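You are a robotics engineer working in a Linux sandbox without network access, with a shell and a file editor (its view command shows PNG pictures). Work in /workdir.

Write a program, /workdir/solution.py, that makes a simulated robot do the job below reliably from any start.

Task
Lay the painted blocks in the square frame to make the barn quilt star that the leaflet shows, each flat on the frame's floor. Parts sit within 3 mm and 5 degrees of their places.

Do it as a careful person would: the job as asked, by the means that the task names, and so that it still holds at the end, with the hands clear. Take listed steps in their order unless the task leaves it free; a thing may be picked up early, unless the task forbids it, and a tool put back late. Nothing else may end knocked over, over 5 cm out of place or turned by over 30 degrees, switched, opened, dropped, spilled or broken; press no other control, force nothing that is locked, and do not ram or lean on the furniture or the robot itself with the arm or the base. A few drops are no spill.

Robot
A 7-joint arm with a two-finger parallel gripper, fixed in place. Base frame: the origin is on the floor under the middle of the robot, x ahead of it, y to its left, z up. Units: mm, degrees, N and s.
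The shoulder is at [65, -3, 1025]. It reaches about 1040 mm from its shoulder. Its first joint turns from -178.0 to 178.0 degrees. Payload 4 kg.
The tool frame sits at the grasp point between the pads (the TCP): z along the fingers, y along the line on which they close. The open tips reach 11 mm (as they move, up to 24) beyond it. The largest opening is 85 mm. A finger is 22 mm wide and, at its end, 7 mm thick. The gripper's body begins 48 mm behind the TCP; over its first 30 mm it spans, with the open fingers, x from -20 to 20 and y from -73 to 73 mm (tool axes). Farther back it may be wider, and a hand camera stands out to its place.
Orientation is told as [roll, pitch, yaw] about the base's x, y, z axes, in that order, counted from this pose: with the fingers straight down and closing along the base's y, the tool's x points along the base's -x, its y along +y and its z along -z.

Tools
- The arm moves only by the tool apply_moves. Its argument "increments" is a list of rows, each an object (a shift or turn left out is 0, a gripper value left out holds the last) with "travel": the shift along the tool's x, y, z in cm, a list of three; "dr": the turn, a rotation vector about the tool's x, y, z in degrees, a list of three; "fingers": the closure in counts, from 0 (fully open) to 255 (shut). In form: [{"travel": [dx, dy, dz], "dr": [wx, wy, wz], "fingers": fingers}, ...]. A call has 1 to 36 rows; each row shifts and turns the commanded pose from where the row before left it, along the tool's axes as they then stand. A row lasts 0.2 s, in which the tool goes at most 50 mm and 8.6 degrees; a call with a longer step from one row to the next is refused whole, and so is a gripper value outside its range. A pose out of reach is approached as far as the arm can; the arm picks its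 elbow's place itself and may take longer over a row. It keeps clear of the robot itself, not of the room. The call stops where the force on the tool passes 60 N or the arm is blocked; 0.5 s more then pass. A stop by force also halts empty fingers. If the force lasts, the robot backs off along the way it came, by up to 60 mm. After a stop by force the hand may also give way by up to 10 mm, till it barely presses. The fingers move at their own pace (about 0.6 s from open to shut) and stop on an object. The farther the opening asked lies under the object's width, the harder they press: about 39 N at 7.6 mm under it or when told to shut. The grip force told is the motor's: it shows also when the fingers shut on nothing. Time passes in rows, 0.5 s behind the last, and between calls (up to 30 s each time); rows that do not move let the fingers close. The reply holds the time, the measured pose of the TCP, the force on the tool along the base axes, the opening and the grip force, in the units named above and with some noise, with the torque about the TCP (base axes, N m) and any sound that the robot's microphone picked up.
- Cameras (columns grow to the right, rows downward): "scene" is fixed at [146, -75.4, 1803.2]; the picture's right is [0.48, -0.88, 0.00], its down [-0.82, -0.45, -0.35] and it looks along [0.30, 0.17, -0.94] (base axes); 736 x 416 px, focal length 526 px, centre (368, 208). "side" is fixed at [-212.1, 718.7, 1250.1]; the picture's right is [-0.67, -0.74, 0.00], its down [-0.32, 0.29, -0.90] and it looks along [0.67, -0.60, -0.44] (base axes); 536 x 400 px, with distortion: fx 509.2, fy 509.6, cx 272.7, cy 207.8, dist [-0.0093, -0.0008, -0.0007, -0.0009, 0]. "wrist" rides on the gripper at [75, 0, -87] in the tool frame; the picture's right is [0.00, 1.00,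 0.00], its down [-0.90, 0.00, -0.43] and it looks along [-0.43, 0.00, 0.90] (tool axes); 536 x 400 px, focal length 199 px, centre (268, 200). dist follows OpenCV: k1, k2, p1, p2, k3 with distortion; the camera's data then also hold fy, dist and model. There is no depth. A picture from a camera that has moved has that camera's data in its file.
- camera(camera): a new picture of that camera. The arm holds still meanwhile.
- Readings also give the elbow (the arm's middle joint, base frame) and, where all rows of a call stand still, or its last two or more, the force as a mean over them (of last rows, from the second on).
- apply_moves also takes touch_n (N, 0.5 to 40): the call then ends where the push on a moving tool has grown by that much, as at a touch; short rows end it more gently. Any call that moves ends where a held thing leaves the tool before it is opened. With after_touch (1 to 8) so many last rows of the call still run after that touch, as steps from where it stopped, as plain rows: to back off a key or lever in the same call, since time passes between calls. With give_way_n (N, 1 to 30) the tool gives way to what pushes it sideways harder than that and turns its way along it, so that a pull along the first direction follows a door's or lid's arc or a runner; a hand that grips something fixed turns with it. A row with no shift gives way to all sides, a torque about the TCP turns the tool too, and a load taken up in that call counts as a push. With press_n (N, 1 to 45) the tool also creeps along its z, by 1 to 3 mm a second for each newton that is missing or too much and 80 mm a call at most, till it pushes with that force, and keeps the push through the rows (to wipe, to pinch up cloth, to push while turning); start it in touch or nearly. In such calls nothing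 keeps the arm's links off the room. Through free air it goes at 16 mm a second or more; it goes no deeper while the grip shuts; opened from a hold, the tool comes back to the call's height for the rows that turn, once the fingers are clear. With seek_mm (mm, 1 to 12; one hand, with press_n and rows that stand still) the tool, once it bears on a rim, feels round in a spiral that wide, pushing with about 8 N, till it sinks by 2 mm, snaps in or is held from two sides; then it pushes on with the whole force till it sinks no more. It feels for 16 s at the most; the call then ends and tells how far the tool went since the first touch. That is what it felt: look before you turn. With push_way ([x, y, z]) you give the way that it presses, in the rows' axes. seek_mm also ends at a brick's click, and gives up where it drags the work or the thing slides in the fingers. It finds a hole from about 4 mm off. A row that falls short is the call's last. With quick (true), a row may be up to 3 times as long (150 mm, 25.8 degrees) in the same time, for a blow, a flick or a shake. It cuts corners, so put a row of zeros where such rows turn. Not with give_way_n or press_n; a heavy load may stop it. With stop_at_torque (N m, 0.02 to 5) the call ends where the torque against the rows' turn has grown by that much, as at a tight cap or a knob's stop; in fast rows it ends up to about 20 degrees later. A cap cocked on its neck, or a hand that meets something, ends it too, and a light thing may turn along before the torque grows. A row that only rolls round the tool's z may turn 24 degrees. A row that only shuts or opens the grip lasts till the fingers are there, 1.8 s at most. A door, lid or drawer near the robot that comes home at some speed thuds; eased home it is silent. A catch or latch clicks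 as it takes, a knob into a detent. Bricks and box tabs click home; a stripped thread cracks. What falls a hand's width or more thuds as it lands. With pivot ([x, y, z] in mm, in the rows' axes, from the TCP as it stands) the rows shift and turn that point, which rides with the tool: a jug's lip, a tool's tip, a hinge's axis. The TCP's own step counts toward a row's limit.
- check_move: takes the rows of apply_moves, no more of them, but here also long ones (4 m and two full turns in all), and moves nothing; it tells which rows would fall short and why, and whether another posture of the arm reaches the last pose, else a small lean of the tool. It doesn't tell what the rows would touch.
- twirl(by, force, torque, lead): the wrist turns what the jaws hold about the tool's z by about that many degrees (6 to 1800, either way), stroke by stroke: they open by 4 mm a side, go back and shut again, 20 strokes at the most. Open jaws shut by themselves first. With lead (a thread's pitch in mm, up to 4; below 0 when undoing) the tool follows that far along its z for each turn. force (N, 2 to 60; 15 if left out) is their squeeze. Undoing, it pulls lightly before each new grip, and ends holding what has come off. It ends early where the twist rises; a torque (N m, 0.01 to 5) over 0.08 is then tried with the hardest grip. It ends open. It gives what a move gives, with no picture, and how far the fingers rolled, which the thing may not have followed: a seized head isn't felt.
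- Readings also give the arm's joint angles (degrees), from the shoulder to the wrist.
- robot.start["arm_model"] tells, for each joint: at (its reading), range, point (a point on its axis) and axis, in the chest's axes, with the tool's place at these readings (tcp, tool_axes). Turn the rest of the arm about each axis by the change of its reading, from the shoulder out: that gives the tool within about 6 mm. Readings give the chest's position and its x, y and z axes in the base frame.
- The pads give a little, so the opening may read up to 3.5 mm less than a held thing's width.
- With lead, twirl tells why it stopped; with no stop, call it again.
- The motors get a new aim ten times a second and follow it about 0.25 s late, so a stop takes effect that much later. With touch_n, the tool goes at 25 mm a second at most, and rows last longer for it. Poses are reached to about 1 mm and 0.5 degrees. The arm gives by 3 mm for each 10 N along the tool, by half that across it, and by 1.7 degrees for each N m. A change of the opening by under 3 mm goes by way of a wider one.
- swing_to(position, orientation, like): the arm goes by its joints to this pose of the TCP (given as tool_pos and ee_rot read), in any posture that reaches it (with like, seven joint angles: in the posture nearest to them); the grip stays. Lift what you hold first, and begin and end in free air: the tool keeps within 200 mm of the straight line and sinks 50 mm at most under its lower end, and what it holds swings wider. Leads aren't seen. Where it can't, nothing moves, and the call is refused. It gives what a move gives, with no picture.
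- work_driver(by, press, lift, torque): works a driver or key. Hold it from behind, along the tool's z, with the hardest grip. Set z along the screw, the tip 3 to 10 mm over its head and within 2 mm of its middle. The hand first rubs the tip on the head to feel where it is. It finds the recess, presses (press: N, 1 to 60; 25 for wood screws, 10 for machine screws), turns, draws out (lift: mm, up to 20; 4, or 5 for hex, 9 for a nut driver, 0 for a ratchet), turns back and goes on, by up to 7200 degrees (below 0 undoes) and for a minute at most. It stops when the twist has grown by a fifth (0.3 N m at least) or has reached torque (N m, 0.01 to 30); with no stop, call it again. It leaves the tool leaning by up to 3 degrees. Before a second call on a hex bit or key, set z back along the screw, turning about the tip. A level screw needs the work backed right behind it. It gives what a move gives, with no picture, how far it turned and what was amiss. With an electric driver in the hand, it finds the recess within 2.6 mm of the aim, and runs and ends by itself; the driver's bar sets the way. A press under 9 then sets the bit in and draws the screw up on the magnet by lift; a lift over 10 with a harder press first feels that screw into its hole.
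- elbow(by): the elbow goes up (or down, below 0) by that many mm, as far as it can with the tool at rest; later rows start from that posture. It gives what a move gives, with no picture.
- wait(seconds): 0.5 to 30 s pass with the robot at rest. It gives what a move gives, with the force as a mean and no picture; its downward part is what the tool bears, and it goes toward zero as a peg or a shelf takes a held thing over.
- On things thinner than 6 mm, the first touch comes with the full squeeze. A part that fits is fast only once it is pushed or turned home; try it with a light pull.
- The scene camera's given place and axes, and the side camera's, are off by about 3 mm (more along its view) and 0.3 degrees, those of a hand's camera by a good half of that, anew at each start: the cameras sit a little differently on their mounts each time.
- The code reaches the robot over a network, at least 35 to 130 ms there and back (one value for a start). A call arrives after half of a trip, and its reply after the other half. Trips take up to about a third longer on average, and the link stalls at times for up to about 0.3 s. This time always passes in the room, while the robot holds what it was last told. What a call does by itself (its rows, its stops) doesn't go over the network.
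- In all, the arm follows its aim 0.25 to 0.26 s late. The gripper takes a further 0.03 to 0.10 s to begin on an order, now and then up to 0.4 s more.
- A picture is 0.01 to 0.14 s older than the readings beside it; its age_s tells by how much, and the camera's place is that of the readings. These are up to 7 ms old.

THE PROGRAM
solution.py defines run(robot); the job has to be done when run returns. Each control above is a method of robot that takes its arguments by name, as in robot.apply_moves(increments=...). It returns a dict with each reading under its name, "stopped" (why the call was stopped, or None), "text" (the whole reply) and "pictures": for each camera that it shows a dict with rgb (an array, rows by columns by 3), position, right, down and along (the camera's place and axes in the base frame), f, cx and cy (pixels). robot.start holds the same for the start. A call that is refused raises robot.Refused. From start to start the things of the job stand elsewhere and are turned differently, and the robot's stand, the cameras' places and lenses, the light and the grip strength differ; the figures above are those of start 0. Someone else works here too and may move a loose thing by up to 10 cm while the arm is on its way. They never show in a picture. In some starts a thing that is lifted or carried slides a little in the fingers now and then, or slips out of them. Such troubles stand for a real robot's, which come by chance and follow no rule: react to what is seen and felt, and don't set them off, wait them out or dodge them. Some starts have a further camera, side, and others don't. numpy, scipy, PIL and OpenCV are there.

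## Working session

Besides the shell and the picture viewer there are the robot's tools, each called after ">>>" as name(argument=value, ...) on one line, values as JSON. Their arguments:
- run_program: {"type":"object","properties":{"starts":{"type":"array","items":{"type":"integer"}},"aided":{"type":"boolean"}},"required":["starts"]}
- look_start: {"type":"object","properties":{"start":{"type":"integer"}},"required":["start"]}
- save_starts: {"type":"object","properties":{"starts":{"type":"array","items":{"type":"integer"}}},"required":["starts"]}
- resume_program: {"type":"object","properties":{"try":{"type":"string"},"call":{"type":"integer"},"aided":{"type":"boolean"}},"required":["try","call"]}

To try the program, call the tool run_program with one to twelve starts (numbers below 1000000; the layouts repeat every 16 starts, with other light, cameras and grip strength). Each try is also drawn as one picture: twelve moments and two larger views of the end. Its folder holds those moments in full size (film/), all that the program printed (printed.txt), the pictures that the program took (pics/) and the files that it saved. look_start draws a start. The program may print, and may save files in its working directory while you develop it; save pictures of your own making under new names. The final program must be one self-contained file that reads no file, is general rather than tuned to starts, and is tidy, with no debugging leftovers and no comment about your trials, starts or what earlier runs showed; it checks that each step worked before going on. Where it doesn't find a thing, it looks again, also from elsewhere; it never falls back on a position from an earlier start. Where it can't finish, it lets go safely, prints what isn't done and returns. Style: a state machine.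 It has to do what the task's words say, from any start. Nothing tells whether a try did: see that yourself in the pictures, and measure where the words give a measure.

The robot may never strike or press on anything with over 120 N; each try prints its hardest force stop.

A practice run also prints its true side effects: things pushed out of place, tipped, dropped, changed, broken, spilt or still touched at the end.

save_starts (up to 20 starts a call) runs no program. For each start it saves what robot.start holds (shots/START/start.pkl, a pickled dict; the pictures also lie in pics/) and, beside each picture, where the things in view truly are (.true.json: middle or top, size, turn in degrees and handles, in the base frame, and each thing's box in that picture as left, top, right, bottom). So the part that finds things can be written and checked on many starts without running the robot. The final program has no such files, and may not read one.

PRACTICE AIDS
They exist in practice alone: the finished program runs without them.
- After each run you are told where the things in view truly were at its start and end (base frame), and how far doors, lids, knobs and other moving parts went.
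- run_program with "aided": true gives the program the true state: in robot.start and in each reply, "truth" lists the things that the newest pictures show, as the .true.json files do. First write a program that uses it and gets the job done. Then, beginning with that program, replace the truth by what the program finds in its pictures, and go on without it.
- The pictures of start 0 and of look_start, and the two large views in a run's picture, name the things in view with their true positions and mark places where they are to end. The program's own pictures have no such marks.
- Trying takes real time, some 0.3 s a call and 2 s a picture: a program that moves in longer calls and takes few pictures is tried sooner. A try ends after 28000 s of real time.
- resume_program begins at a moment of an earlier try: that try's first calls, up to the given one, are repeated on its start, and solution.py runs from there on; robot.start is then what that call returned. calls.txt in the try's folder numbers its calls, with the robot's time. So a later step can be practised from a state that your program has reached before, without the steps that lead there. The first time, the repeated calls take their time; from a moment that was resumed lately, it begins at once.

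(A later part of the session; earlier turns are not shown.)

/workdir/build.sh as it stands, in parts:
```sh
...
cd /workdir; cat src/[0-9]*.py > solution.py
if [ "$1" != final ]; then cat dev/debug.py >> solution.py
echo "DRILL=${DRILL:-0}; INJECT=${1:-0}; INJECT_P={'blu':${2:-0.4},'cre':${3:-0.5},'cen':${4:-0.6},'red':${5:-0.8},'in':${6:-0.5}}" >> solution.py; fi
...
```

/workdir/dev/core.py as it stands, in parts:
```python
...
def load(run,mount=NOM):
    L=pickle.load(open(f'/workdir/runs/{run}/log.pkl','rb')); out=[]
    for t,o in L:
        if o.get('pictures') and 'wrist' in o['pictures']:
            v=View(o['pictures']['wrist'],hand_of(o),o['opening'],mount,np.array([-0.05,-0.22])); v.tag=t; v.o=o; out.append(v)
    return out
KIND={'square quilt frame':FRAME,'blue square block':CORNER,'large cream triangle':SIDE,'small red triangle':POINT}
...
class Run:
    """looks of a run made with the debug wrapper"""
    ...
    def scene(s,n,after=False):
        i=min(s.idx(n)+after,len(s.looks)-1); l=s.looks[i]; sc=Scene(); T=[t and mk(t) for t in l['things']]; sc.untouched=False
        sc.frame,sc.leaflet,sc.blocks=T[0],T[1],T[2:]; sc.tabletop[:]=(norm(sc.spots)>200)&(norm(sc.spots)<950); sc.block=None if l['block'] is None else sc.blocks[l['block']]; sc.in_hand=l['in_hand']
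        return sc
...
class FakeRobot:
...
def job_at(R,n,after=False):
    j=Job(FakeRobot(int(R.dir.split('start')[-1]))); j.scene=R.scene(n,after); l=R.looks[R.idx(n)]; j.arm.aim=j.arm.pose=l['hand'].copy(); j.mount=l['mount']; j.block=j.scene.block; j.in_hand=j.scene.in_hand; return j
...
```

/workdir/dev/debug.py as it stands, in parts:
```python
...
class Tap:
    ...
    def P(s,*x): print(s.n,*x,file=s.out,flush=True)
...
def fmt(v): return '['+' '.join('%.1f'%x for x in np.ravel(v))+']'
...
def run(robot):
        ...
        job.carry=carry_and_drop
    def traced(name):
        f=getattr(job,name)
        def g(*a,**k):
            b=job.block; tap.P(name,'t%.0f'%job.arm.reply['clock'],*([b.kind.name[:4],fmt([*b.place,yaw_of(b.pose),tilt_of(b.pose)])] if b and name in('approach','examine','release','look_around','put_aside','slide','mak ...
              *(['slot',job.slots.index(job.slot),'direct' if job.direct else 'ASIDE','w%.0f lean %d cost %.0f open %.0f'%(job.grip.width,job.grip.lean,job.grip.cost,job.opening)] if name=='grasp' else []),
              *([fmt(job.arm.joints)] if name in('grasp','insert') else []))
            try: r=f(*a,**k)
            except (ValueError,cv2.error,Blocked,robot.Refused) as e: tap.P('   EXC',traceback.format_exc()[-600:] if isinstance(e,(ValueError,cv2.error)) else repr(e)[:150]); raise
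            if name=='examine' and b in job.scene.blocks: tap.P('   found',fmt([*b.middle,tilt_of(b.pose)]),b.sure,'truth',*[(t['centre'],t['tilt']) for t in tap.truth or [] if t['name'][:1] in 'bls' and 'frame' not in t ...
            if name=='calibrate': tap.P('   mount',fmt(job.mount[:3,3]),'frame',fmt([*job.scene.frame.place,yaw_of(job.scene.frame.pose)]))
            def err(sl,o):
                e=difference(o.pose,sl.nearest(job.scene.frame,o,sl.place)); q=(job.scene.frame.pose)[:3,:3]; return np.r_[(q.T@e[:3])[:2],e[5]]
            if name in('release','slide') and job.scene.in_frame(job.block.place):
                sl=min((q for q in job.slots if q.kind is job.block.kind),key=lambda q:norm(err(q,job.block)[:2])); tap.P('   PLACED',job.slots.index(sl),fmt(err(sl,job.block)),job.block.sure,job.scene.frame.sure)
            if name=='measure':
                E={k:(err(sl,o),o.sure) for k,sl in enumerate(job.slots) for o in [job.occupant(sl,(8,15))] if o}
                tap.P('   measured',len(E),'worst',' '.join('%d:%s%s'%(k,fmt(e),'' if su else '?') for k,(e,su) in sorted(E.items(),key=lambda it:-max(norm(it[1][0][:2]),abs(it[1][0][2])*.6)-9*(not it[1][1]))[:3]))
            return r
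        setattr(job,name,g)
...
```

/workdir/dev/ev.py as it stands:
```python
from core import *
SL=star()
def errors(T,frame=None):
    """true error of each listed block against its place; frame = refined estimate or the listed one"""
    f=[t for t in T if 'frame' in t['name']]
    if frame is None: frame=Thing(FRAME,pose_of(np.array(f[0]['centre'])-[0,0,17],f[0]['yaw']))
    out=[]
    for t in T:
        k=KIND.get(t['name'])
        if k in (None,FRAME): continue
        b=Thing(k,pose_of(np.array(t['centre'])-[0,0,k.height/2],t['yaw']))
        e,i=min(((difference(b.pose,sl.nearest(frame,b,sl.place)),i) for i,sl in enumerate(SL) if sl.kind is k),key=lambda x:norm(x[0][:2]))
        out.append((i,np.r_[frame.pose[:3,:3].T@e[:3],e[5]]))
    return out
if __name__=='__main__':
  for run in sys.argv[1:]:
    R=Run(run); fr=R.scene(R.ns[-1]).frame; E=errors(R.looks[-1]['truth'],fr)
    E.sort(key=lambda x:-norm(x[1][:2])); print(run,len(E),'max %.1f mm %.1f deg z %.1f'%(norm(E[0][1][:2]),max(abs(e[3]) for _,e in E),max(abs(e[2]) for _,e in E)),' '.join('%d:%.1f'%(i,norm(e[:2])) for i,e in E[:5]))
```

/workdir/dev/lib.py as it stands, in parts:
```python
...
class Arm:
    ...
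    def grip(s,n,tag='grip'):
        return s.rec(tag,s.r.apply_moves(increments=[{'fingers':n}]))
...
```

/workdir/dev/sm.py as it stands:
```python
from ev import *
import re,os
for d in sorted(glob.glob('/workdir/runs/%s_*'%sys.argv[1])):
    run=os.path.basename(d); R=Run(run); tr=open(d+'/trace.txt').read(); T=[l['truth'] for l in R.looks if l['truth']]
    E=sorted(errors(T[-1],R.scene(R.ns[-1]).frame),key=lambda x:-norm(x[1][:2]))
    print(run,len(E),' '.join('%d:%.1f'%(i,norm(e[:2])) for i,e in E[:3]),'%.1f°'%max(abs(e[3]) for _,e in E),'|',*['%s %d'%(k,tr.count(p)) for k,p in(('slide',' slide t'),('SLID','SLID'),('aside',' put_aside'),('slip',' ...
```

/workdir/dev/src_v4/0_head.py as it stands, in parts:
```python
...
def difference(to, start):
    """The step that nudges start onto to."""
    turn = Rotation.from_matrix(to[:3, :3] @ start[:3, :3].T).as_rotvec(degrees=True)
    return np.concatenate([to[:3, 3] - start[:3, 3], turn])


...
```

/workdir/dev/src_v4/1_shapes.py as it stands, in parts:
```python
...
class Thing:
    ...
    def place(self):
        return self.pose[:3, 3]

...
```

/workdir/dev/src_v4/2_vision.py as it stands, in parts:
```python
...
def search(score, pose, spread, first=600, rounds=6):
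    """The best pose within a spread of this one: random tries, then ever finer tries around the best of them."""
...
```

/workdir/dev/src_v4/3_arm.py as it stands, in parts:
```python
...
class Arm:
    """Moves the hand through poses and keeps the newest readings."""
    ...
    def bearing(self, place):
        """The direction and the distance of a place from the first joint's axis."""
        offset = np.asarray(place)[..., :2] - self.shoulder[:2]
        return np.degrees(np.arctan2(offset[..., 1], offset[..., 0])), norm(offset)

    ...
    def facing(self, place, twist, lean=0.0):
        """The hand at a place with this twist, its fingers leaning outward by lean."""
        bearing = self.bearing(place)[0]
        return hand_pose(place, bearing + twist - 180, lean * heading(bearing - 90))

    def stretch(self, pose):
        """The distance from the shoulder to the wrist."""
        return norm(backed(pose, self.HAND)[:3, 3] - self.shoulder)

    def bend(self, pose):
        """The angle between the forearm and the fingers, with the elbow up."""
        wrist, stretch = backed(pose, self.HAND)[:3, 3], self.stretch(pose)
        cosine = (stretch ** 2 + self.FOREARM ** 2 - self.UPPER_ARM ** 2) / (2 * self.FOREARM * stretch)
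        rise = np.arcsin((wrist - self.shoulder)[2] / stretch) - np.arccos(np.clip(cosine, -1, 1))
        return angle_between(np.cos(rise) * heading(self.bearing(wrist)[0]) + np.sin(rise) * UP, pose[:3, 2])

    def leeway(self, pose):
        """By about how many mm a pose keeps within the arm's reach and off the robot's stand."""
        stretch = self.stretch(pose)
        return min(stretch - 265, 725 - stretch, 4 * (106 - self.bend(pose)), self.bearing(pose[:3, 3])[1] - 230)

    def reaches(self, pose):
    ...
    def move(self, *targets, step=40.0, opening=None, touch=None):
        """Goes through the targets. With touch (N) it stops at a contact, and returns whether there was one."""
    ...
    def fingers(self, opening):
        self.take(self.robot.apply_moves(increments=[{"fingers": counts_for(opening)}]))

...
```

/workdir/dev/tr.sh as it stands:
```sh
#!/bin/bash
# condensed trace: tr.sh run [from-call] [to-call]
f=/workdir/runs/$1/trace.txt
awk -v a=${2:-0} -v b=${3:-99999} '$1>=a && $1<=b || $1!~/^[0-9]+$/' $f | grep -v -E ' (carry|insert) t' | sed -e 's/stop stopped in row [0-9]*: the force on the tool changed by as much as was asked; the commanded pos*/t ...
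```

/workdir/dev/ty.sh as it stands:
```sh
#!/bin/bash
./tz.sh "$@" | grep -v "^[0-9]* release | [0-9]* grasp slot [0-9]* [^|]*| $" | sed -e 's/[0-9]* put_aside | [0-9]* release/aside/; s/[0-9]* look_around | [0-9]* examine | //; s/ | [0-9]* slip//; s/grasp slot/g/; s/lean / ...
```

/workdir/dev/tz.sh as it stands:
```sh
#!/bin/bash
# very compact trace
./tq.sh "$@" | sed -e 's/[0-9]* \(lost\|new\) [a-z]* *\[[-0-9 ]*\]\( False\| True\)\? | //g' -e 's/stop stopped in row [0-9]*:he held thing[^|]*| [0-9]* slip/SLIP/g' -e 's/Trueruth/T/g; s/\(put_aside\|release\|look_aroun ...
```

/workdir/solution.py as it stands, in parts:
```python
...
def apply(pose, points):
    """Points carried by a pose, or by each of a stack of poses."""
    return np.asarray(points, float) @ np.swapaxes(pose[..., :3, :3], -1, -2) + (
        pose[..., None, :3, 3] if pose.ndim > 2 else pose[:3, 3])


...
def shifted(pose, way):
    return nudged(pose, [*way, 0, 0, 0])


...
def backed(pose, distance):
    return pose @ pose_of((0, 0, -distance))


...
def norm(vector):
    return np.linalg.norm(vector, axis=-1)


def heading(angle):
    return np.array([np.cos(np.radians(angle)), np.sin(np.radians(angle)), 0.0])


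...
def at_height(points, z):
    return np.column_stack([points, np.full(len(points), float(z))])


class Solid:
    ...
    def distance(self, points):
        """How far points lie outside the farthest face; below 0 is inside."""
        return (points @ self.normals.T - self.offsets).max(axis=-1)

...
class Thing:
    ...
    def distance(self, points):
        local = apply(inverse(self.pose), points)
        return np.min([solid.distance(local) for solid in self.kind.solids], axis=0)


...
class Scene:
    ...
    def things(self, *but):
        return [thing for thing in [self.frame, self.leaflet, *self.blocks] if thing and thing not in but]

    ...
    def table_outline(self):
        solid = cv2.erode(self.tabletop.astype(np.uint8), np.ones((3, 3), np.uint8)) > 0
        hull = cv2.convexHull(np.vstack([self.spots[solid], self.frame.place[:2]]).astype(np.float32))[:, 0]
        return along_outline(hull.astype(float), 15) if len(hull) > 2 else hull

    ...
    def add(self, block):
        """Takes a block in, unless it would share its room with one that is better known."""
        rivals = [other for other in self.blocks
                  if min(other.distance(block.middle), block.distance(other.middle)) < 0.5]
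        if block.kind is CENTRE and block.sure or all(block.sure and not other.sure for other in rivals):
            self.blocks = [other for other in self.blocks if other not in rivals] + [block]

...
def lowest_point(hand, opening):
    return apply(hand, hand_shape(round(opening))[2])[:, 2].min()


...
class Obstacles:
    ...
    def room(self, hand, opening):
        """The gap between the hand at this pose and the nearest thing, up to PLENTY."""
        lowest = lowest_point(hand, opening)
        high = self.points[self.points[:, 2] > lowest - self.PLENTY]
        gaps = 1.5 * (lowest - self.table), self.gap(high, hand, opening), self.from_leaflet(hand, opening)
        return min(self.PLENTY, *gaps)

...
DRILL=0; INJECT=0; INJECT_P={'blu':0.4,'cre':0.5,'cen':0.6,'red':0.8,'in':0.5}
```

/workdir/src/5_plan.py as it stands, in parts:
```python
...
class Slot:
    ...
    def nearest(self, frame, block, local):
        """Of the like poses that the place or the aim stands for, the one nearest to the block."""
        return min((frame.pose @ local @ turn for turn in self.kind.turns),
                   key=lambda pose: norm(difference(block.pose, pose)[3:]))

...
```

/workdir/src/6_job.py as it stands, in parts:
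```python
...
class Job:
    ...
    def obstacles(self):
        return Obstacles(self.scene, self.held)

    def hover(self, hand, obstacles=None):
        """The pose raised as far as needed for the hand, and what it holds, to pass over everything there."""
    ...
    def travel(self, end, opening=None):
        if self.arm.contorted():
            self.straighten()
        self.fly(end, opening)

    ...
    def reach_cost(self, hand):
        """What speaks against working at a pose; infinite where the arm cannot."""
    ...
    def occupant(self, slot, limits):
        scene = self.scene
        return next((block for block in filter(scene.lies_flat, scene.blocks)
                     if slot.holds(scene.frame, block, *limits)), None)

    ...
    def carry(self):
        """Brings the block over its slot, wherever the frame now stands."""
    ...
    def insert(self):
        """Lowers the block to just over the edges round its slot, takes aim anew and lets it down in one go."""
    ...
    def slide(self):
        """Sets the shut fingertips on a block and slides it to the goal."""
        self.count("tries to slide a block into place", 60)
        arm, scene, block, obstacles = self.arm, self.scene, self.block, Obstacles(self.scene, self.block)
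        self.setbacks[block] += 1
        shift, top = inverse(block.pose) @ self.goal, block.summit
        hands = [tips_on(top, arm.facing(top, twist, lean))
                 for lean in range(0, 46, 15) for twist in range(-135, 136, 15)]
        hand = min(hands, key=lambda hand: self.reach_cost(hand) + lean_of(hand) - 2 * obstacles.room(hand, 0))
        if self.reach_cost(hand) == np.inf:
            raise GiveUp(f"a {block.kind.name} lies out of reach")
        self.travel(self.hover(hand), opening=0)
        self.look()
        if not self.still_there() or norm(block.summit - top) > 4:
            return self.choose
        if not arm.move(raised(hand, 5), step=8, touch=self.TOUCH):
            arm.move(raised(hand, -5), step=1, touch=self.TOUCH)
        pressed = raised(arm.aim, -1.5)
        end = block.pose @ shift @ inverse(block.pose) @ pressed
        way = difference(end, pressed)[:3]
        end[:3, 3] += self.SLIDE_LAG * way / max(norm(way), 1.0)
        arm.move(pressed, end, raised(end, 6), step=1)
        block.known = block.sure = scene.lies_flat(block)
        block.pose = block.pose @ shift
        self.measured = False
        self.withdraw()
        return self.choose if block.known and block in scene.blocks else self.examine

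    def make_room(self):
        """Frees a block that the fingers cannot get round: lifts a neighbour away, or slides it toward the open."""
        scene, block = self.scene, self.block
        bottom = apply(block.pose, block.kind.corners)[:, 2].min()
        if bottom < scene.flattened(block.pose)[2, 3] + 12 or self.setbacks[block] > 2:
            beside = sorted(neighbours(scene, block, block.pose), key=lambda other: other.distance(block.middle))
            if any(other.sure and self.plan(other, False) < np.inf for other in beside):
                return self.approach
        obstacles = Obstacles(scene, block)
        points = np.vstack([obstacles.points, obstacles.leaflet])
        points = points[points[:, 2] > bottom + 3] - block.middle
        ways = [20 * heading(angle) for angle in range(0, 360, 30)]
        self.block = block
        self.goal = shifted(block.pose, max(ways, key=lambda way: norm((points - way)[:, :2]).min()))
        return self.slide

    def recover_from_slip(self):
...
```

```bash
cd /workdir/dev && ls ../shots | tr '\n' ' '; cat > a6.py <<'E'
from core import *
import re,os
for n in sorted(map(int,os.listdir('/workdir/shots'))):
    r=FakeRobot(0); r.start=pickle.load(open(f'/workdir/shots/{n}/start.pkl','rb')); a=Arm(r); print(n,a.shoulder,end=' | ')
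print()
for run in ['022_start103','023_start100','024_start210','024_start204']:
    R=Run(run); n=int(re.search(r'(\d+) approach',open(R.dir+'/trace.txt').read()).group(1))
    j=job_at(R,n+2); sc=j.scene
    print(run,j.arm.shoulder,[(b.kind.name[:3],b.place[:2].round(),round(j.arm.bearing(b.place)[1])) for b in sorted(sc.blocks,key=lambda b:j.arm.bearing(b.place)[1])[:3]])
E
python a6.py
```

```text
0 1 10 11 12 13 14 15 2 3 4 5 6 7 8 9 0 [  60.    -0.1 1024.9] | 1 [  60.1    -0.02 1024.8 ] | 2 [  60.1    -0.12 1024.7 ] | 3 [  60.1    -0.29 1025.  ] | 4 [  59.9    -0.02 1025.  ] | 5 [  59.9    -0.02 1024.9 ] | 6 [  59.9    -0.02 1024.9 ] | 7 [  60.     -0.02 1024.9 ] | 8 [  60.      0.11 1024.8 ] | 9 [  59.9   -0.1 1024.7] | 10 [  60.      0.01 1024.8 ] | 11 [  60.      0.08 1024.8 ] | 12 [  60.1    -0.12 1024.8 ] | 13 [  60.      0.11 1024.6 ] | 14 [  60.1    -0.12 1024.8 ] | 15 [  59.8    -0.39 1024.7 ] | 
022_start103 [  60.     -0.02 1024.9 ] [('red', array([275., -89.]), 232), ('cre', array([289., 151.]), 274), ('red', array([ 361., -178.]), 350)]
023_start100 [  59.9    -0.02 1025.  ] [('blu', array([281., 106.]), 245), ('cen', array([ 326., -137.]), 299), ('blu', array([299., 282.]), 370)]
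024_start210 [  60.1    -0.12 1024.7 ] [('red', array([306., -58.]), 252), ('red', array([304.,  80.]), 257), ('cen', array([ 314., -172.]), 306)]
024_start204 [  60.1    -0.12 1024.8 ] [('blu', array([318., -37.]), 260), ('cen', array([ 319., -134.]), 292), ('blu', array([309., 230.]), 339)]
```

>>> look_start(start=7)

```text
clock: 0.0
tool_pos: [498.7, -215.6, 1020.6]
ee_rot: [0.0, 0.0, 0.0]
contact_force: [0.6, 0.2, 0.1]
wrist_torque: [-0.01, -0.02, -0.01]
opening: 85.1
gripper_force: 0.1
joint angles: [-3.8, 28.1, 36.8, 78.7, -16.8, 78.6, -139.4]
elbow: [264.5, -20.3, 1394.7]
chest position: [-0.0, -0.0, 1024.9]
chest axes: [[1.0, -0.0004, 0.0], [0.0004, 1.0, 0.0], [0.0, 0.0, 1.0]]
pictures: runs/025_start7/pics/000_scene.png, runs/025_start7/pics/000_wrist.png, runs/025_start7/pics/000_side.png
```

View /workdir/runs/025_start7/pics/000_side.png

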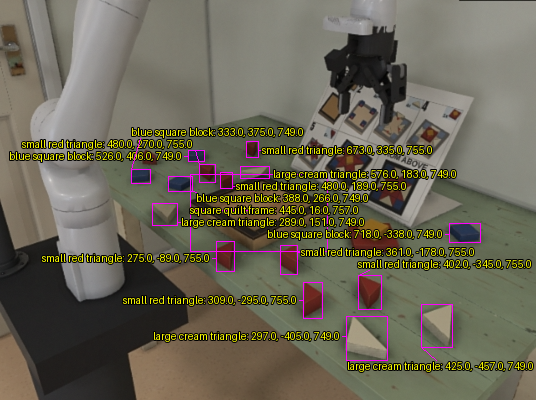

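View /workdir/runs/025_start7/pics/000_scene.png

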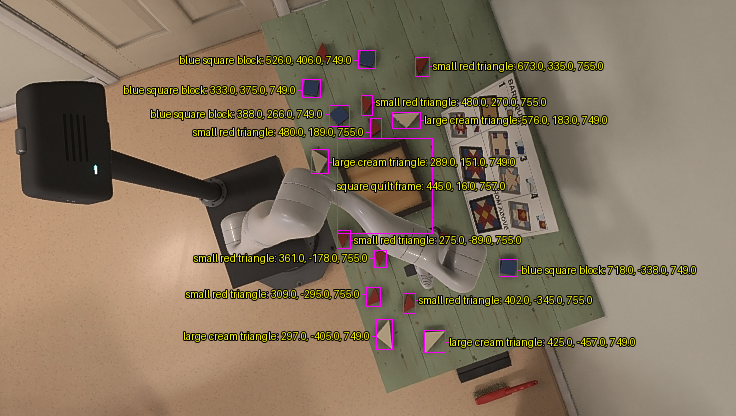

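```bash
cd /workdir/dev && cat > a7.py <<'E'
from core import *
import re
for n in range(16):
    T={}
    for f in glob.glob(f'/workdir/shots/{n}/pics/*.true.json'):
        d=json.load(open(f)); d=d if isinstance(d,list) else d.get('things',d)
        for t in d: T[tuple(t.get('centre',t.get('middle',[0,0,0])))]=t['name']
    L=sorted((round(float(np.hypot(c[0]-60,c[1]))),round(c[0]),round(c[1]),nm[:9]) for c,nm in T.items())
    print(n,L[:2],L[-1])
E
python a7.py; ./tr.sh 022_start103 | grep -n "275\.\|274\.\|276\." | head; grep -n -A3 "approach.*\[27[456]" ../runs/022_start103/trace.txt | cut -c1-150 | head -20
```

```text
0 [(278, 330, 68, 'small red'), (346, 372, 150, 'blue squa')] (753, 697, 402, 'small red')
1 [(274, 319, -89, 'large cre'), (324, 334, 173, 'blue squa')] (792, 780, 329, 'small red')
2 [(253, 306, -59, 'small red'), (257, 304, 80, 'small red')] (695, 674, 325, 'small red')
3 [(380, 238, 336, 'blue squa'), (417, 171, 402, 'small red')] (873, 866, 336, 'small red')
4 [(244, 280, 106, 'blue squa'), (370, 298, 283, 'blue squa')] (760, 667, 457, 'large cre')
5 [(324, 379, 56, 'small red'), (340, 368, 144, 'large cre')] (861, 770, 487, 'small red')
6 [(347, 402, 57, 'square qu'), (385, 328, -276, 'blue squa')] (703, 627, 416, 'small red')
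7 [(233, 275, -89, 'small red'), (274, 289, 151, 'large cre')] (740, 718, -338, 'blue squa')
8 [(364, 391, 152, 'small red'), (392, 352, 261, 'blue squa')] (794, 213, 779, 'small red')
9 [(284, 331, 84, 'small red'), (287, 281, -183, 'blue squa')] (808, 657, 545, 'small red')
10 [(346, 223, 305, 'blue squa'), (352, 304, 254, 'small red')] (849, 257, 826, 'small red')
11 [(305, 335, 133, 'blue squa'), (366, 358, 213, 'blue squa')] (720, 684, 359, 'small red')
12 [(260, 317, -37, 'blue squa'), (338, 309, 229, 'blue squa')] (682, 531, 493, 'large cre')
13 [(434, 106, 432, 'blue squa'), (489, 371, 378, 'square qu')] (786, 299, 749, 'small red')
14 [(309, 329, -153, 'large cre'), (357, 301, 263, 'blue squa')] (749, 636, 478, 'blue squa')
15 [(324, 209, 288, 'large cre'), (460, 472, 204, 'large cre')] (764, 191, 753, 'small red')
97:353 approach t606 red [275.1 -89.2 740.1 47.5 0.0]
119:353 approach t606 red  [275.1 -89.2 740.1 47.5 0.0]
120-355 grasp t611 slot 9 direct w58 lean 7 cost 7 open 70 [-26.9 25.1 0.5 132.7 -4.8 29.9 -10.8]
121-363 carry t620
122-365 insert t624 [-0.8 36.3 -2.3 94.6 -5.5 54.8 -40.7]
```

```bash
cd /workdir && cat > /tmp/e4.py <<'E'
import sys; sys.path.insert(0,'dev'); from ed import sub
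sub('src/3_arm.py','''        stretch = self.stretch(pose)
        return min(stretch - 265, 725 - stretch, 4 * (106 - self.bend(pose)), self.bearing(pose[:3, 3])[1] - 230)
''','''        stretch, from_stand = self.stretch(pose), self.bearing(backed(pose, 100)[:3, 3])[1]
        return min(stretch - 265, 725 - stretch, 4 * (106 - self.bend(pose)), from_stand - 225)
''')
f='src/6_job.py'
sub(f,'for lean in range(0, 46, 15) for twist','for lean in range(-30, 46, 15) for twist')
sub(f,'''        points = points[points[:, 2] > bottom + 3] - block.middle
        ways = [20 * heading(angle) for angle in range(0, 360, 30)]
        self.block = block
        self.goal = shifted(block.pose, max(ways, key=lambda way: norm((points - way)[:, :2]).min()))
        return self.slide
''','''        borders = np.vstack([points[points[:, 2] > bottom + 3, :2], scene.table_outline()])

        def openness(pose):
            awkward = max(abs(self.arm.bearing(pose[:3, 3])[1] - 500) - 220, 0)
            return min(norm(borders - pose[:2, 3] + (block.place - block.middle)[:2]).min(), 80) - awkward

        self.block = block
        self.goal = max((shifted(block.pose, 20 * heading(angle)) for angle in range(0, 360, 30)), key=openness)
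        return self.slide
''')
sub(f,'''        def openness(pose):
            awkward = max(abs(self.arm.bearing(pose[:3, 3])[1] - 500) - 220, 0)
            return min(norm(borders - pose[:2, 3] + (block.place - block.middle)[:2]).min(), 80) - awkward

        self.block = block
        self.goal = max((shifted(block.pose, 20 * heading(angle)) for angle in range(0, 360, 30)), key=openness)
''','''        def openness(way):
            middle = block.middle + way
            awkward = max(abs(self.arm.bearing(middle)[1] - 500) - 220, 0)
            return min(norm(borders - middle[:2]).min(), 80) - awkward

        self.block = block
        self.goal = shifted(block.pose, max((20 * heading(angle) for angle in range(0, 360, 30)), key=openness))
''')
sub('dev/debug.py','''    def traced(name):''','''    if DRILL:
        rng=np.random.default_rng(DRILL+int(abs(robot.start['tool_pos'][0]))); done=set(); carry=job.carry
        def carry_and_hide():
            k=job.slots.index(job.slot); arm,sc,b=job.arm,job.scene,job.block
            if k in done or k in (2,3,6,7,14,15,16): return carry()
            done.add(k); ob=job.obstacles()
            inland=cv2.distanceTransform(sc.tabletop.astype(np.uint8),cv2.DIST_L2,3)*10
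            if k in (0,4,8,9,10):
                S=at_height(sc.spots[inland>(45 if k==8 else 25)],sc.table+5); S=S[np.argsort(arm.bearing(S)[1]+rng.uniform(0,25,len(S)))][:300]; leans=(-15,-20,-25,-30)
            else:
                S=apply(sc.leaflet.pose,[(-b.kind.radius*rng.uniform(0.75,1.1),y,5) for y in rng.uniform(-200,200,60)]); leans=(15,20,25,30)
            S=S[np.min([t.distance(S) for t in sc.things(b,sc.leaflet)],axis=0)>b.kind.radius+12]
            for s in S:
                for lean in leans:
                    for tw in rng.permutation(np.arange(-120,121,15)):
                        h=arm.facing(s,tw,lean); P=apply(h@job.in_hand,b.kind.corners); h=shifted(h,[*(s-P.mean(axis=0))[:2],sc.table+2-min(P[:,2].min(),lowest_point(h,job.grip.width+10))])
                        if job.reach_cost(h)<np.inf and ob.room(h,job.grip.width+10)>-6 and sc.leaflet.distance(apply(h@job.in_hand,b.kind.corners)).min()>3:
                            tap.P('   INJECT slot',k,fmt(s),'d%.0f'%arm.bearing(s)[1],lean)
                            job.travel(job.hover(backed(h,40))); arm.move(backed(h,40),h,step=8,touch=4); arm.held_width=0; arm.fingers(job.grip.width+10); arm.move(backed(h,40),step=8); raise Slipped
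            return carry()
        job.carry=carry_and_hide
    def traced(name):''')
E
python /tmp/e4.py; awk 'length>120' src/*.py; DRILL=1 ./build.sh; tail -1 solution.py
```

```text
2055 solution.py
DRILL=1; INJECT=0; INJECT_P={'blu':0.4,'cre':0.5,'cen':0.6,'red':0.8,'in':0.5}
```

>>> run_program(starts=[103,100,105,136], aided=true)

```text
start 103: the program ran to its end; ended at 1744 s after 976 calls; force stops 0; side effects: none; picture: runs/026_start103/film.png
truly, at the start (base frame, mm): square quilt frame middle [445.0, 16.0, 757.0], turned -178.0 degrees; blue square block middle [718.0, -338.0, 749.0], turned 61.0 degrees; large cream triangle middle [297.0, -405.0, 749.0], turned 77.0 degrees; small red triangle middle [402.0, -345.0, 755.0], turned -124.0 degrees; small red triangle middle [309.0, -295.0, 755.0], turned -136.0 degrees; blue square block middle [526.0, 406.0, 749.0], turned -33.0 degrees; large cream triangle middle [425.0, -457.0, 749.0], turned 29.0 degrees; small red triangle middle [361.0, -178.0, 755.0], turned 48.0 degrees; small red triangle middle [275.0, -89.0, 755.0], turned 48.0 degrees; blue square block middle [388.0, 266.0, 749.0], turned 21.0 degrees; large cream triangle middle [289.0, 151.0, 749.0], turned -95.0 degrees; small red triangle middle [480.0, 270.0, 755.0], turned -96.0 degrees; small red triangle middle [480.0, 189.0, 755.0], turned -120.0 degrees; blue square block middle [333.0, 375.0, 749.0], turned -30.0 degrees; large cream triangle middle [576.0, 183.0, 749.0], turned 166.0 degrees; small red triangle middle [673.0, 335.0, 755.0], turned 40.0 degrees
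truly, at the end (base frame, mm): square quilt frame middle [445.0, 16.0, 757.0], turned -178.0 degrees; blue square block middle [515.0, -49.0, 776.0], turned -178.0 degrees; large cream triangle middle [442.0, 85.0, 776.0], turned -178.0 degrees; small red triangle middle [389.0, -20.0, 782.0], turned -133.0 degrees; small red triangle middle [386.0, 47.0, 782.0], turned -43.0 degrees; blue square block middle [380.0, -54.0, 776.0], turned -88.0 degrees; large cream triangle middle [377.0, 14.0, 776.0], turned -88.0 degrees; small red triangle middle [413.0, -42.0, 782.0], turned 47.0 degrees; small red triangle middle [475.0, 74.0, 782.0], turned -133.0 degrees; blue square block middle [510.0, 87.0, 776.0], turned 2.0 degrees; large cream triangle middle [513.0, 19.0, 776.0], turned 92.0 degrees; small red triangle middle [409.0, 70.0, 782.0], turned 137.0 degrees; small red triangle middle [500.0, 52.0, 782.0], turned 47.0 degrees; blue square block middle [374.0, 82.0, 776.0], turned 2.0 degrees; large cream triangle middle [446.0, -52.0, 776.0], turned 2.0 degrees; small red triangle middle [479.0, -40.0, 782.0], turned -43.0 degrees
The star is laid.

start 100: the program ran to its end; ended at 1448 s after 843 calls; force stops 0; side effects: none; picture: runs/026_start100/film.png
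truly, at the start (base frame, mm): square quilt frame middle [446.0, 64.0, 757.0], turned -86.0 degrees; blue square block middle [324.0, -376.0, 749.0], turned 68.0 degrees; large cream triangle middle [684.0, -248.0, 749.0], turned 80.0 degrees; small red triangle middle [451.0, -177.0, 755.0], turned 175.0 degrees; small red triangle middle [628.0, 110.0, 755.0], turned -107.0 degrees; blue square block middle [323.0, 585.0, 749.0], turned -164.0 degrees; large cream triangle middle [373.0, -276.0, 749.0], turned 95.0 degrees; small red triangle middle [516.0, -290.0, 755.0], turned 178.0 degrees; small red triangle middle [574.0, -126.0, 755.0], turned 129.0 degrees; blue square block middle [298.0, 283.0, 749.0], turned 116.0 degrees; large cream triangle middle [667.0, 457.0, 749.0], turned -155.0 degrees; small red triangle middle [665.0, 347.0, 755.0], turned -52.0 degrees; small red triangle middle [397.0, 440.0, 755.0], turned -116.0 degrees; blue square block middle [280.0, 106.0, 749.0], turned 98.0 degrees; large cream triangle middle [478.0, 261.0, 749.0], turned -112.0 degrees; small red triangle middle [388.0, 291.0, 755.0], turned -81.0 degrees
truly, at the end (base frame, mm): square quilt frame middle [446.0, 64.0, 757.0], turned -86.0 degrees; blue square block middle [383.0, -9.0, 776.0], turned 94.0 degrees; large cream triangle middle [440.0, 132.0, 776.0], turned -176.0 degrees; small red triangle middle [474.0, 123.0, 782.0], turned -131.0 degrees; small red triangle middle [417.0, 4.0, 782.0], turned 49.0 degrees; blue square block middle [519.0, 1.0, 776.0], turned -176.0 degrees; large cream triangle middle [515.0, 68.0, 776.0], turned 94.0 degrees; small red triangle middle [484.0, 9.0, 782.0], turned -42.0 degrees; small red triangle middle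 [500.0, 102.0, 782.0], turned 49.0 degrees; blue square block middle [373.0, 127.0, 776.0], turned -176.0 degrees; large cream triangle middle [378.0, 59.0, 776.0], turned -86.0 degrees; small red triangle middle [408.0, 118.0, 782.0], turned 139.0 degrees; small red triangle middle [387.0, 92.0, 782.0], turned -41.0 degrees; blue square block middle [508.0, 136.0, 776.0], turned 94.0 degrees; large cream triangle middle [450.0, -5.0, 776.0], turned 4.0 degrees; small red triangle middle [507.0, 33.0, 782.0], turned 139.0 degrees
The star is laid.

start 105: the program ran to its end; ended at 1198 s after 744 calls; force stops 0; side effects: none; picture: runs/026_start105/film.png
truly, at the start (base frame, mm): square quilt frame middle [501.0, 113.0, 757.0], turned -179.0 degrees; blue square block middle [281.0, -184.0, 749.0], turned 135.0 degrees; large cream triangle middle [431.0, -192.0, 749.0], turned -10.0 degrees; small red triangle middle [492.0, -56.0, 755.0], turned 59.0 degrees; small red triangle middle [331.0, 84.0, 755.0], turned 124.0 degrees; blue square block middle [560.0, 467.0, 749.0], turned 121.0 degrees; large cream triangle middle [534.0, -152.0, 749.0], turned 70.0 degrees; small red triangle middle [615.0, -67.0, 755.0], turned -1.0 degrees; small red triangle middle [603.0, -249.0, 755.0], turned -26.0 degrees; blue square block middle [369.0, 351.0, 749.0], turned -153.0 degrees; large cream triangle middle [379.0, 512.0, 749.0], turned 87.0 degrees; small red triangle middle [658.0, 545.0, 755.0], turned -167.0 degrees; small red triangle middle [692.0, 428.0, 755.0], turned -154.0 degrees; blue square block middle [344.0, 260.0, 749.0], turned 167.0 degrees; large cream triangle middle [477.0, 275.0, 749.0], turned -167.0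 degrees; small red triangle middle [589.0, 299.0, 755.0], turned 106.0 degrees
truly, at the end (base frame, mm): square quilt frame middle [501.0, 113.0, 757.0], turned -179.0 degrees; blue square block middle [570.0, 45.0, 776.0], turned -179.0 degrees; large cream triangle middle [502.0, 181.0, 776.0], turned -179.0 degrees; small red triangle middle [559.0, 80.0, 782.0], turned 135.0 degrees; small red triangle middle [558.0, 146.0, 782.0], turned 46.0 degrees; blue square block middle [434.0, 44.0, 776.0], turned 91.0 degrees; large cream triangle middle [570.0, 114.0, 776.0], turned 91.0 degrees; small red triangle middle [534.0, 170.0, 782.0], turned -134.0 degrees; small red triangle middle [445.0, 144.0, 782.0], turned -45.0 degrees; blue square block middle [433.0, 180.0, 776.0], turned 1.0 degrees; large cream triangle middle [433.0, 112.0, 776.0], turned -89.0 degrees; small red triangle middle [536.0, 57.0, 782.0], turned -44.0 degrees; small red triangle middle [469.0, 54.0, 782.0], turned 46.0 degrees; blue square block middle [568.0, 181.0, 776.0], turned 1.0 degrees; large cream triangle middle [503.0, 44.0, 776.0], turned 1.0 degrees; small red triangle middle [468.0, 169.0, 782.0], turned 136.0 degrees
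The star is laid.

start 136: the program ran to its end; ended at 1843 s after 1101 calls; force stops 0; side effects: none; picture: runs/026_start136/film.png
truly, at the start (base frame, mm): square quilt frame middle [479.0, 392.0, 757.0], turned 47.0 degrees; blue square block middle [589.0, -4.0, 749.0], turned -147.0 degrees; large cream triangle middle [650.0, 143.0, 749.0], turned 121.0 degrees; small red triangle middle [391.0, 152.0, 755.0], turned 117.0 degrees; small red triangle middle [693.0, 242.0, 755.0], turned -103.0 degrees; blue square block middle [158.0, 451.0, 749.0], turned 107.0 degrees; large cream triangle middle [746.0, 328.0, 749.0], turned -51.0 degrees; small red triangle middle [600.0, 229.0, 755.0], turned -36.0 degrees; small red triangle middle [676.0, 405.0, 755.0], turned 142.0 degrees; blue square block middle [158.0, 714.0, 749.0], turned -96.0 degrees; large cream triangle middle [123.0, 550.0, 749.0], turned 32.0 degrees; small red triangle middle [213.0, 779.0, 755.0], turned -79.0 degrees; small red triangle middle [286.0, 692.0, 755.0], turned -96.0 degrees; blue square block middle [352.0, 261.0, 749.0], turned -171.0 degrees; large cream triangle middle [350.0, 583.0, 749.0], turned -4.0 degrees; small red triangle middle [269.0, 421.0, 755.0], turned 95.0 degrees
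truly, at the end (base frame, mm): square quilt frame middle [479.0, 392.0, 757.0], turned 47.0 degrees; blue square block middle [575.0, 395.0, 776.0], turned -43.0 degrees; large cream triangle middle [430.0, 440.0, 776.0], turned -133.0 degrees; small red triangle middle [542.0, 409.0, 782.0], turned -178.0 degrees; small red triangle middle [414.0, 406.0, 782.0], turned -178.0 degrees; blue square block middle [383.0, 389.0, 776.0], turned 47.0 degrees; large cream triangle middle [529.0, 345.0, 776.0], turned 47.0 degrees; small red triangle middle [493.0, 456.0, 782.0], turned 91.0 degrees; small red triangle middle [543.0, 377.0, 782.0], turned -179.0 degrees; blue square block middle [476.0, 488.0, 776.0], turned -133.0 degrees; large cream triangle middle [432.0, 342.0, 776.0], turned -43.0 degrees; small red triangle middle [497.0, 329.0, 782.0], turned -88.0 degrees; small red triangle middle [464.0, 328.0, 782.0], turned -88.0 degrees; blue square block middle [482.0, 296.0, 776.0], turned -133.0 degrees; large cream triangle middle [526.0, 441.0, 776.0], turned 137.0 degrees; small red triangle middle [461.0, 455.0, 782.0], turned -89.0 degrees
The star is laid.
```

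```bash
cd /workdir/dev; python sm.py 026; for s in 103 100 105 136; do echo "== $s"; ./ty.sh 026_start$s | sed -e 's/^0 begin.*survey | //; s/ T \[[^]]*\], [0-9]*)//g; s/ | [0-9]* g / g/' | grep -v "^[0-9]* release | [0-9]* M" | cut -c1-200 | head -34; done
```

```text
026_start100 15 16:2.3 10:1.9 5:1.7 1.1° | aside 4 slip 10 ins 18 exam 13 meas 2 lost 8 new 18 | 1593
026_start103 15 15:2.4 12:2.1 7:2.0 0.0° | slide 3 SLID 2 aside 3 slip 13 ins 21 exam 13 meas 10 lost 6 new 19 | 1842
026_start105 15 14:1.8 12:1.5 5:1.4 0.7° | aside 4 slip 8 ins 18 exam 9 meas 2 lost 6 new 17 | 1359
026_start136 15 5:1.4 16:1.2 11:1.0 179.7° | slide 1 SLID 6 aside 10 slip 15 ins 17 exam 17 meas 5 lost 11 new 25 | 1963
== 103
34 g 0  | 
41 INJECT slot 0 [270 0 745] d210 -15 | 62 found [269 -1 749 0] g0 direct w44 L15 c8 | 
93 INJECT slot 1 [640 -77 745] d586 15 | 114 found [636 -76 749 0] g1 direct w44 L7 c7 | 
aside g3  | 
195 SLIP | 220 found [465 -129 749 0] g3  | 
248 INJECT slot 4 [270 20 745] d211 -15 | 269 found [275 14 749 0] g4 direct w43 L15 c8 | 
300 INJECT slot 5 [642 143 745] d600 15 | 301 SLIP | 318 found [643 148 749 0] g5  | 
329 SLIP | 346 found [305 -374 749 0] g5 direct w43 L7 c4 | 
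390 SLID [-0 0 4 -0 0 -0] | aside g6  | 
456 g 8  | 
463 INJECT slot 8 [310 200 745] d320 -15 | 484 found [309 200 758 0] T g8  | 
522 INJECT slot 9 [270 20 745] d211 -15 | 543 found [265 17 755 0] | 551 M9 4:[0 2 0] 8:[-1 -1 0] 1:[-1 1 -0] | 551 slide crea [513 21 767 92 0] | 
561 g 9 direct w30 L15 c10 | 
597 INJECT slot 10 [270 -10 745] d210 -15 | 618 found [265 -11 755 0] | 618 straighten g10 direct w58 L7 c7 | 
650 INJECT slot 11 [645 -2 745] d585 15 | 671 found [652 -7 755 0] g11  | 
707 INJECT slot 12 [637 -104 745] d587 15 | 728 found [635 -107 755 0] g12  | 
763 INJECT slot 13 [651 125 745] d605 15 | 784 found [662 122 755 0] g13  | 
817 SLID [0 0 0 -0 3 1] | 817 put_aside | 818 SLIP | 835 found [414 -168 755 0] | 843 M14 8:[-1 -1 0] 1:[-1 1 0] 11:[-0 -1 -0] g14  | 
945 M16 7:[-1 -1 -0] 11:[-0 -1 -0] 15:[-1 -0 -1] g16  | 
== 100
32 g 0 direct w44 L7 c4 | 
39 INJECT slot 0 [260 50 745] d206 -15 | 60 found [256 50 749 0] g0 direct w44 L15 c11 | 
93 INJECT slot 1 [655 -31 745] d596 15 | 114 found [657 -31 749 0] g1 direct w44 L7 c7 | 
187 INJECT slot 4 [260 0 745] d200 -15 | 208 found [265 1 749 0] g4  | 
239 INJECT slot 5 [642 -78 745] d588 15 | 260 found [639 -84 749 0] g5 direct w43 L15 c8 | 
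297 release | 301 straighten g7 ASIDE w61 L15 c20 | 
aside g7  | 
352 INJECT slot 8 [290 -230 745] d325 -15 | 373 found [288 -230 758 0] T g8  | 
403 INJECT slot 9 [260 10 745] d200 -15 | 424 found [264 5 755 0] g9  | 
455 INJECT slot 10 [260 -70 745] d212 -15 | 476 found [266 -88 755 89] g10  | 
508 INJECT slot 11 [657 122 745] d610 15 | 529 found [657 118 755 0] g11 direct w30 L7 c6 | 
563 INJECT slot 12 [659 105 745] d608 15 | 584 found [657 102 756 12] g12  | 
625 INJECT slot 13 [652 233 745] d636 15 | 646 found [658 224 755 0] T g13 direct w30 L15 c10 | 
aside g14  | 
aside g15  | 
749 release | 769 found [266 -88 755 89] | 769 straighten | 773 look_around | 779 examine | 787 found [266 -88 755 89] g16 ASIDE w30 L90 c64 | 
aside | 806 examine | 814 found [404 -172 755 0] g16  | 
== 105
32 g 0  | 
42 INJECT slot 0 [270 0 745] d210 -15 | 63 found [268 -2 749 0] g0 direct w44 L15 c8 | 
94 INJECT slot 1 [647 344 745] d681 15 | 115 found [647 345 749 0] g1  | 
187 INJECT slot 4 [270 20 745] d211 -15 | 208 found [279 20 749 0] g4  | 
aside g7  | 
315 INJECT slot 8 [290 -10 745] d230 -15 | 336 found [289 -9 758 0] T g8 direct w44 L7 c4 | 
366 INJECT slot 9 [270 0 745] d210 -15 | 373 look_around | 377 straighten | 381 examine | 389 found [274 12 755 0] g9  | 
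426 INJECT slot 10 [280 -60 745] d228 -15 | 447 found [280 -59 755 0] | 447 straighten g10  | 
480 INJECT slot 11 [637 336 745] d668 15 | 501 found [644 338 755 0] g11 direct w30 L7 c4 | 
aside g13  | 
576 INJECT slot 13 [645 285 745] d651 15 | 597 found [540 401 755 0] T g13  | 
aside g14  | 
aside g15  | 
701 release | 705 examine | 713 found [652 284 755 0] g16  | 
== 136
32 g 0  | 
40 INJECT slot 0 [270 250 745] d327 -15 | 61 found [268 246 749 0] g0  | 
72 SLID [-0 -0 5 1 1 0] | aside g0  | 
92 SLID [0 0 4 0 4 0] | aside g0  | 
113 SLID [2 0 0 -0 0 -1] | aside g0 direct w44 L7 c4 | 
155 INJECT slot 1 [478 607 745] d738 15 | 184 found [477 604 749 0] g1 direct w44 L7 c7 | 
196 SLID [1 -0 3 0 7 0] | aside g1  | 
276 INJECT slot 4 [290 230 745] d326 -15 | 283 look_around | 287 straighten | 291 examine | 299 found [292 237 749 0] g4  | 
329 INJECT slot 5 [401 643 745] d729 15 | 350 found [403 638 749 0] g5 direct w43 L15 c8 | 
430 INJECT slot 8 [310 240 745] d347 -15 | 451 found [304 238 758 0] T | 451 straighten g8  | 
483 INJECT slot 9 [300 220 745] d326 -15 | 504 found [286 232 754 89] g9  | 
535 INJECT slot 10 [240 280 745] d333 -15 | 556 found [239 278 755 0] g10  | 
569 SLID [0 -0 -0 -0 0 4] | aside g10  | 
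589 SLID [-0 -1 0 -0 -0 -4] | aside g10  | 
630 INJECT slot 11 [364 714 745] d777 15 | 651 found [360 714 755 0] g11  | 
683 INJECT slot 12 [638 458 745] d738 15 | 704 found [641 462 755 0] T g12 direct w58 L7 c7 | 
735 INJECT slot 13 [398 674 745] d755 15 | 756 found [393 672 755 0] g13 direct w30 L7 c4 | 
769 SLIP | 786 found [317 629 755 0] g13  | 
828 SLIP | 845 found [398 680 755 0] g14 direct w30 L15 c10 | 
858 SLIP | 883 found [356 552 754 90] g14 ASIDE w30 L90 c47 | 
894 put_aside | 895 SLIP | 912 found [357 551 754 89] g14 ASIDE w30 L90 c47 | 
aside | 932 examine | 940 found [338 535 755 0] g14  | 
949 SLIP | 966 found [366 553 755 0] g14  | 
aside | 1002 examine | 1010 found [318 285 755 0] | 1018 M15 5:[0 1 -0] 6:[-1 0 -0] 3:[0 -1 0] | 1018 slide crea [528 346 767 47 0] | 
1028 g 15  | 
aside g16  | 
```

```bash
cd /workdir/dev && cat ev.py | head -30; cat > a8.py <<'E'
from ev import *
import os
res=collections.defaultdict(list); worst=[]
for d in sorted(glob.glob('/workdir/runs/02[1236]_*')):
    run=os.path.basename(d); tr=open(d+'/trace.txt').read()
    if ' finish t' not in tr: continue
    R=Run(run); T=[l['truth'] for l in R.looks if l['truth']][-1]; sc=R.scene(R.ns[-1]); D=[]
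    j=job_at(R,R.ns[-1])
    for t in T:
        if t['name'] not in KIND or 'frame' in t['name']: continue
        b=min((b for b in sc.blocks if b.kind is KIND[t['name']]),key=lambda b:norm(b.middle-t['centre']))
        D.append((b,(np.array(t['centre'])-b.middle)[:2]))
    fr=[t for t in T if 'frame' in t['name']][0]; m=np.mean([x for _,x in D],axis=0)
    for b,x in D:
        r=(b.place-sc.frame.place)[:2]; r/=norm(r); res[b.kind.name].append([(x-m)@r,(x-m)@[-r[1],r[0]]])
    res['frame'].append(np.array(fr['centre'][:2])-sc.frame.place[:2]-m)
    worst.append(max(norm(difference(o.pose,s.nearest(sc.frame,o,s.place))[:2]) for s in j.slots for o in [j.occupant(s,(7,12))]))
for k,v in res.items(): v=np.array(v); print(k,len(v),'mean',v.mean(0),'std',v.std(0),'max',abs(v).max(0))
print(np.sort(worst))
E
python a8.py
```

```text
from core import *
SL=star()
def errors(T,frame=None):
    """true error of each listed block against its place; frame = refined estimate or the listed one"""
    f=[t for t in T if 'frame' in t['name']]
    if frame is None: frame=Thing(FRAME,pose_of(np.array(f[0]['centre'])-[0,0,17],f[0]['yaw']))
    out=[]
    for t in T:
        k=KIND.get(t['name'])
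        if k in (None,FRAME): continue
        b=Thing(k,pose_of(np.array(t['centre'])-[0,0,k.height/2],t['yaw']))
        e,i=min(((difference(b.pose,sl.nearest(frame,b,sl.place)),i) for i,sl in enumerate(SL) if sl.kind is k),key=lambda x:norm(x[0][:2]))
        out.append((i,np.r_[frame.pose[:3,:3].T@e[:3],e[5]]))
    return out
if __name__=='__main__':
  for run in sys.argv[1:]:
    R=Run(run); fr=R.scene(R.ns[-1]).frame; E=errors(R.looks[-1]['truth'],fr)
    E.sort(key=lambda x:-norm(x[1][:2])); print(run,len(E),'max %.1f mm %.1f deg z %.1f'%(norm(E[0][1][:2]),max(abs(e[3]) for _,e in E),max(abs(e[2]) for _,e in E)),' '.join('%d:%.1f'%(i,norm(e[:2])) for i,e in E[:5]))
blue square 72 mean [-0.05 -0.13] std [0.35 0.41] max [0.82 1.14]
cream triangle 72 mean [-0.18 -0.03] std [0.49 0.4 ] max [1.19 0.97]
red triangle 126 mean [ 0.13 -0.04] std [0.38 0.54] max [1.24 1.15]
frame 18 mean [-0.01  0.03] std [0.34 0.34] max [0.61 0.73]
[1.4  1.53 1.59 1.66 1.69 1.71 1.71 1.75 1.87 1.93 1.93 1.93 2.16 2.17 2.18 2.36 2.4  2.41]
```

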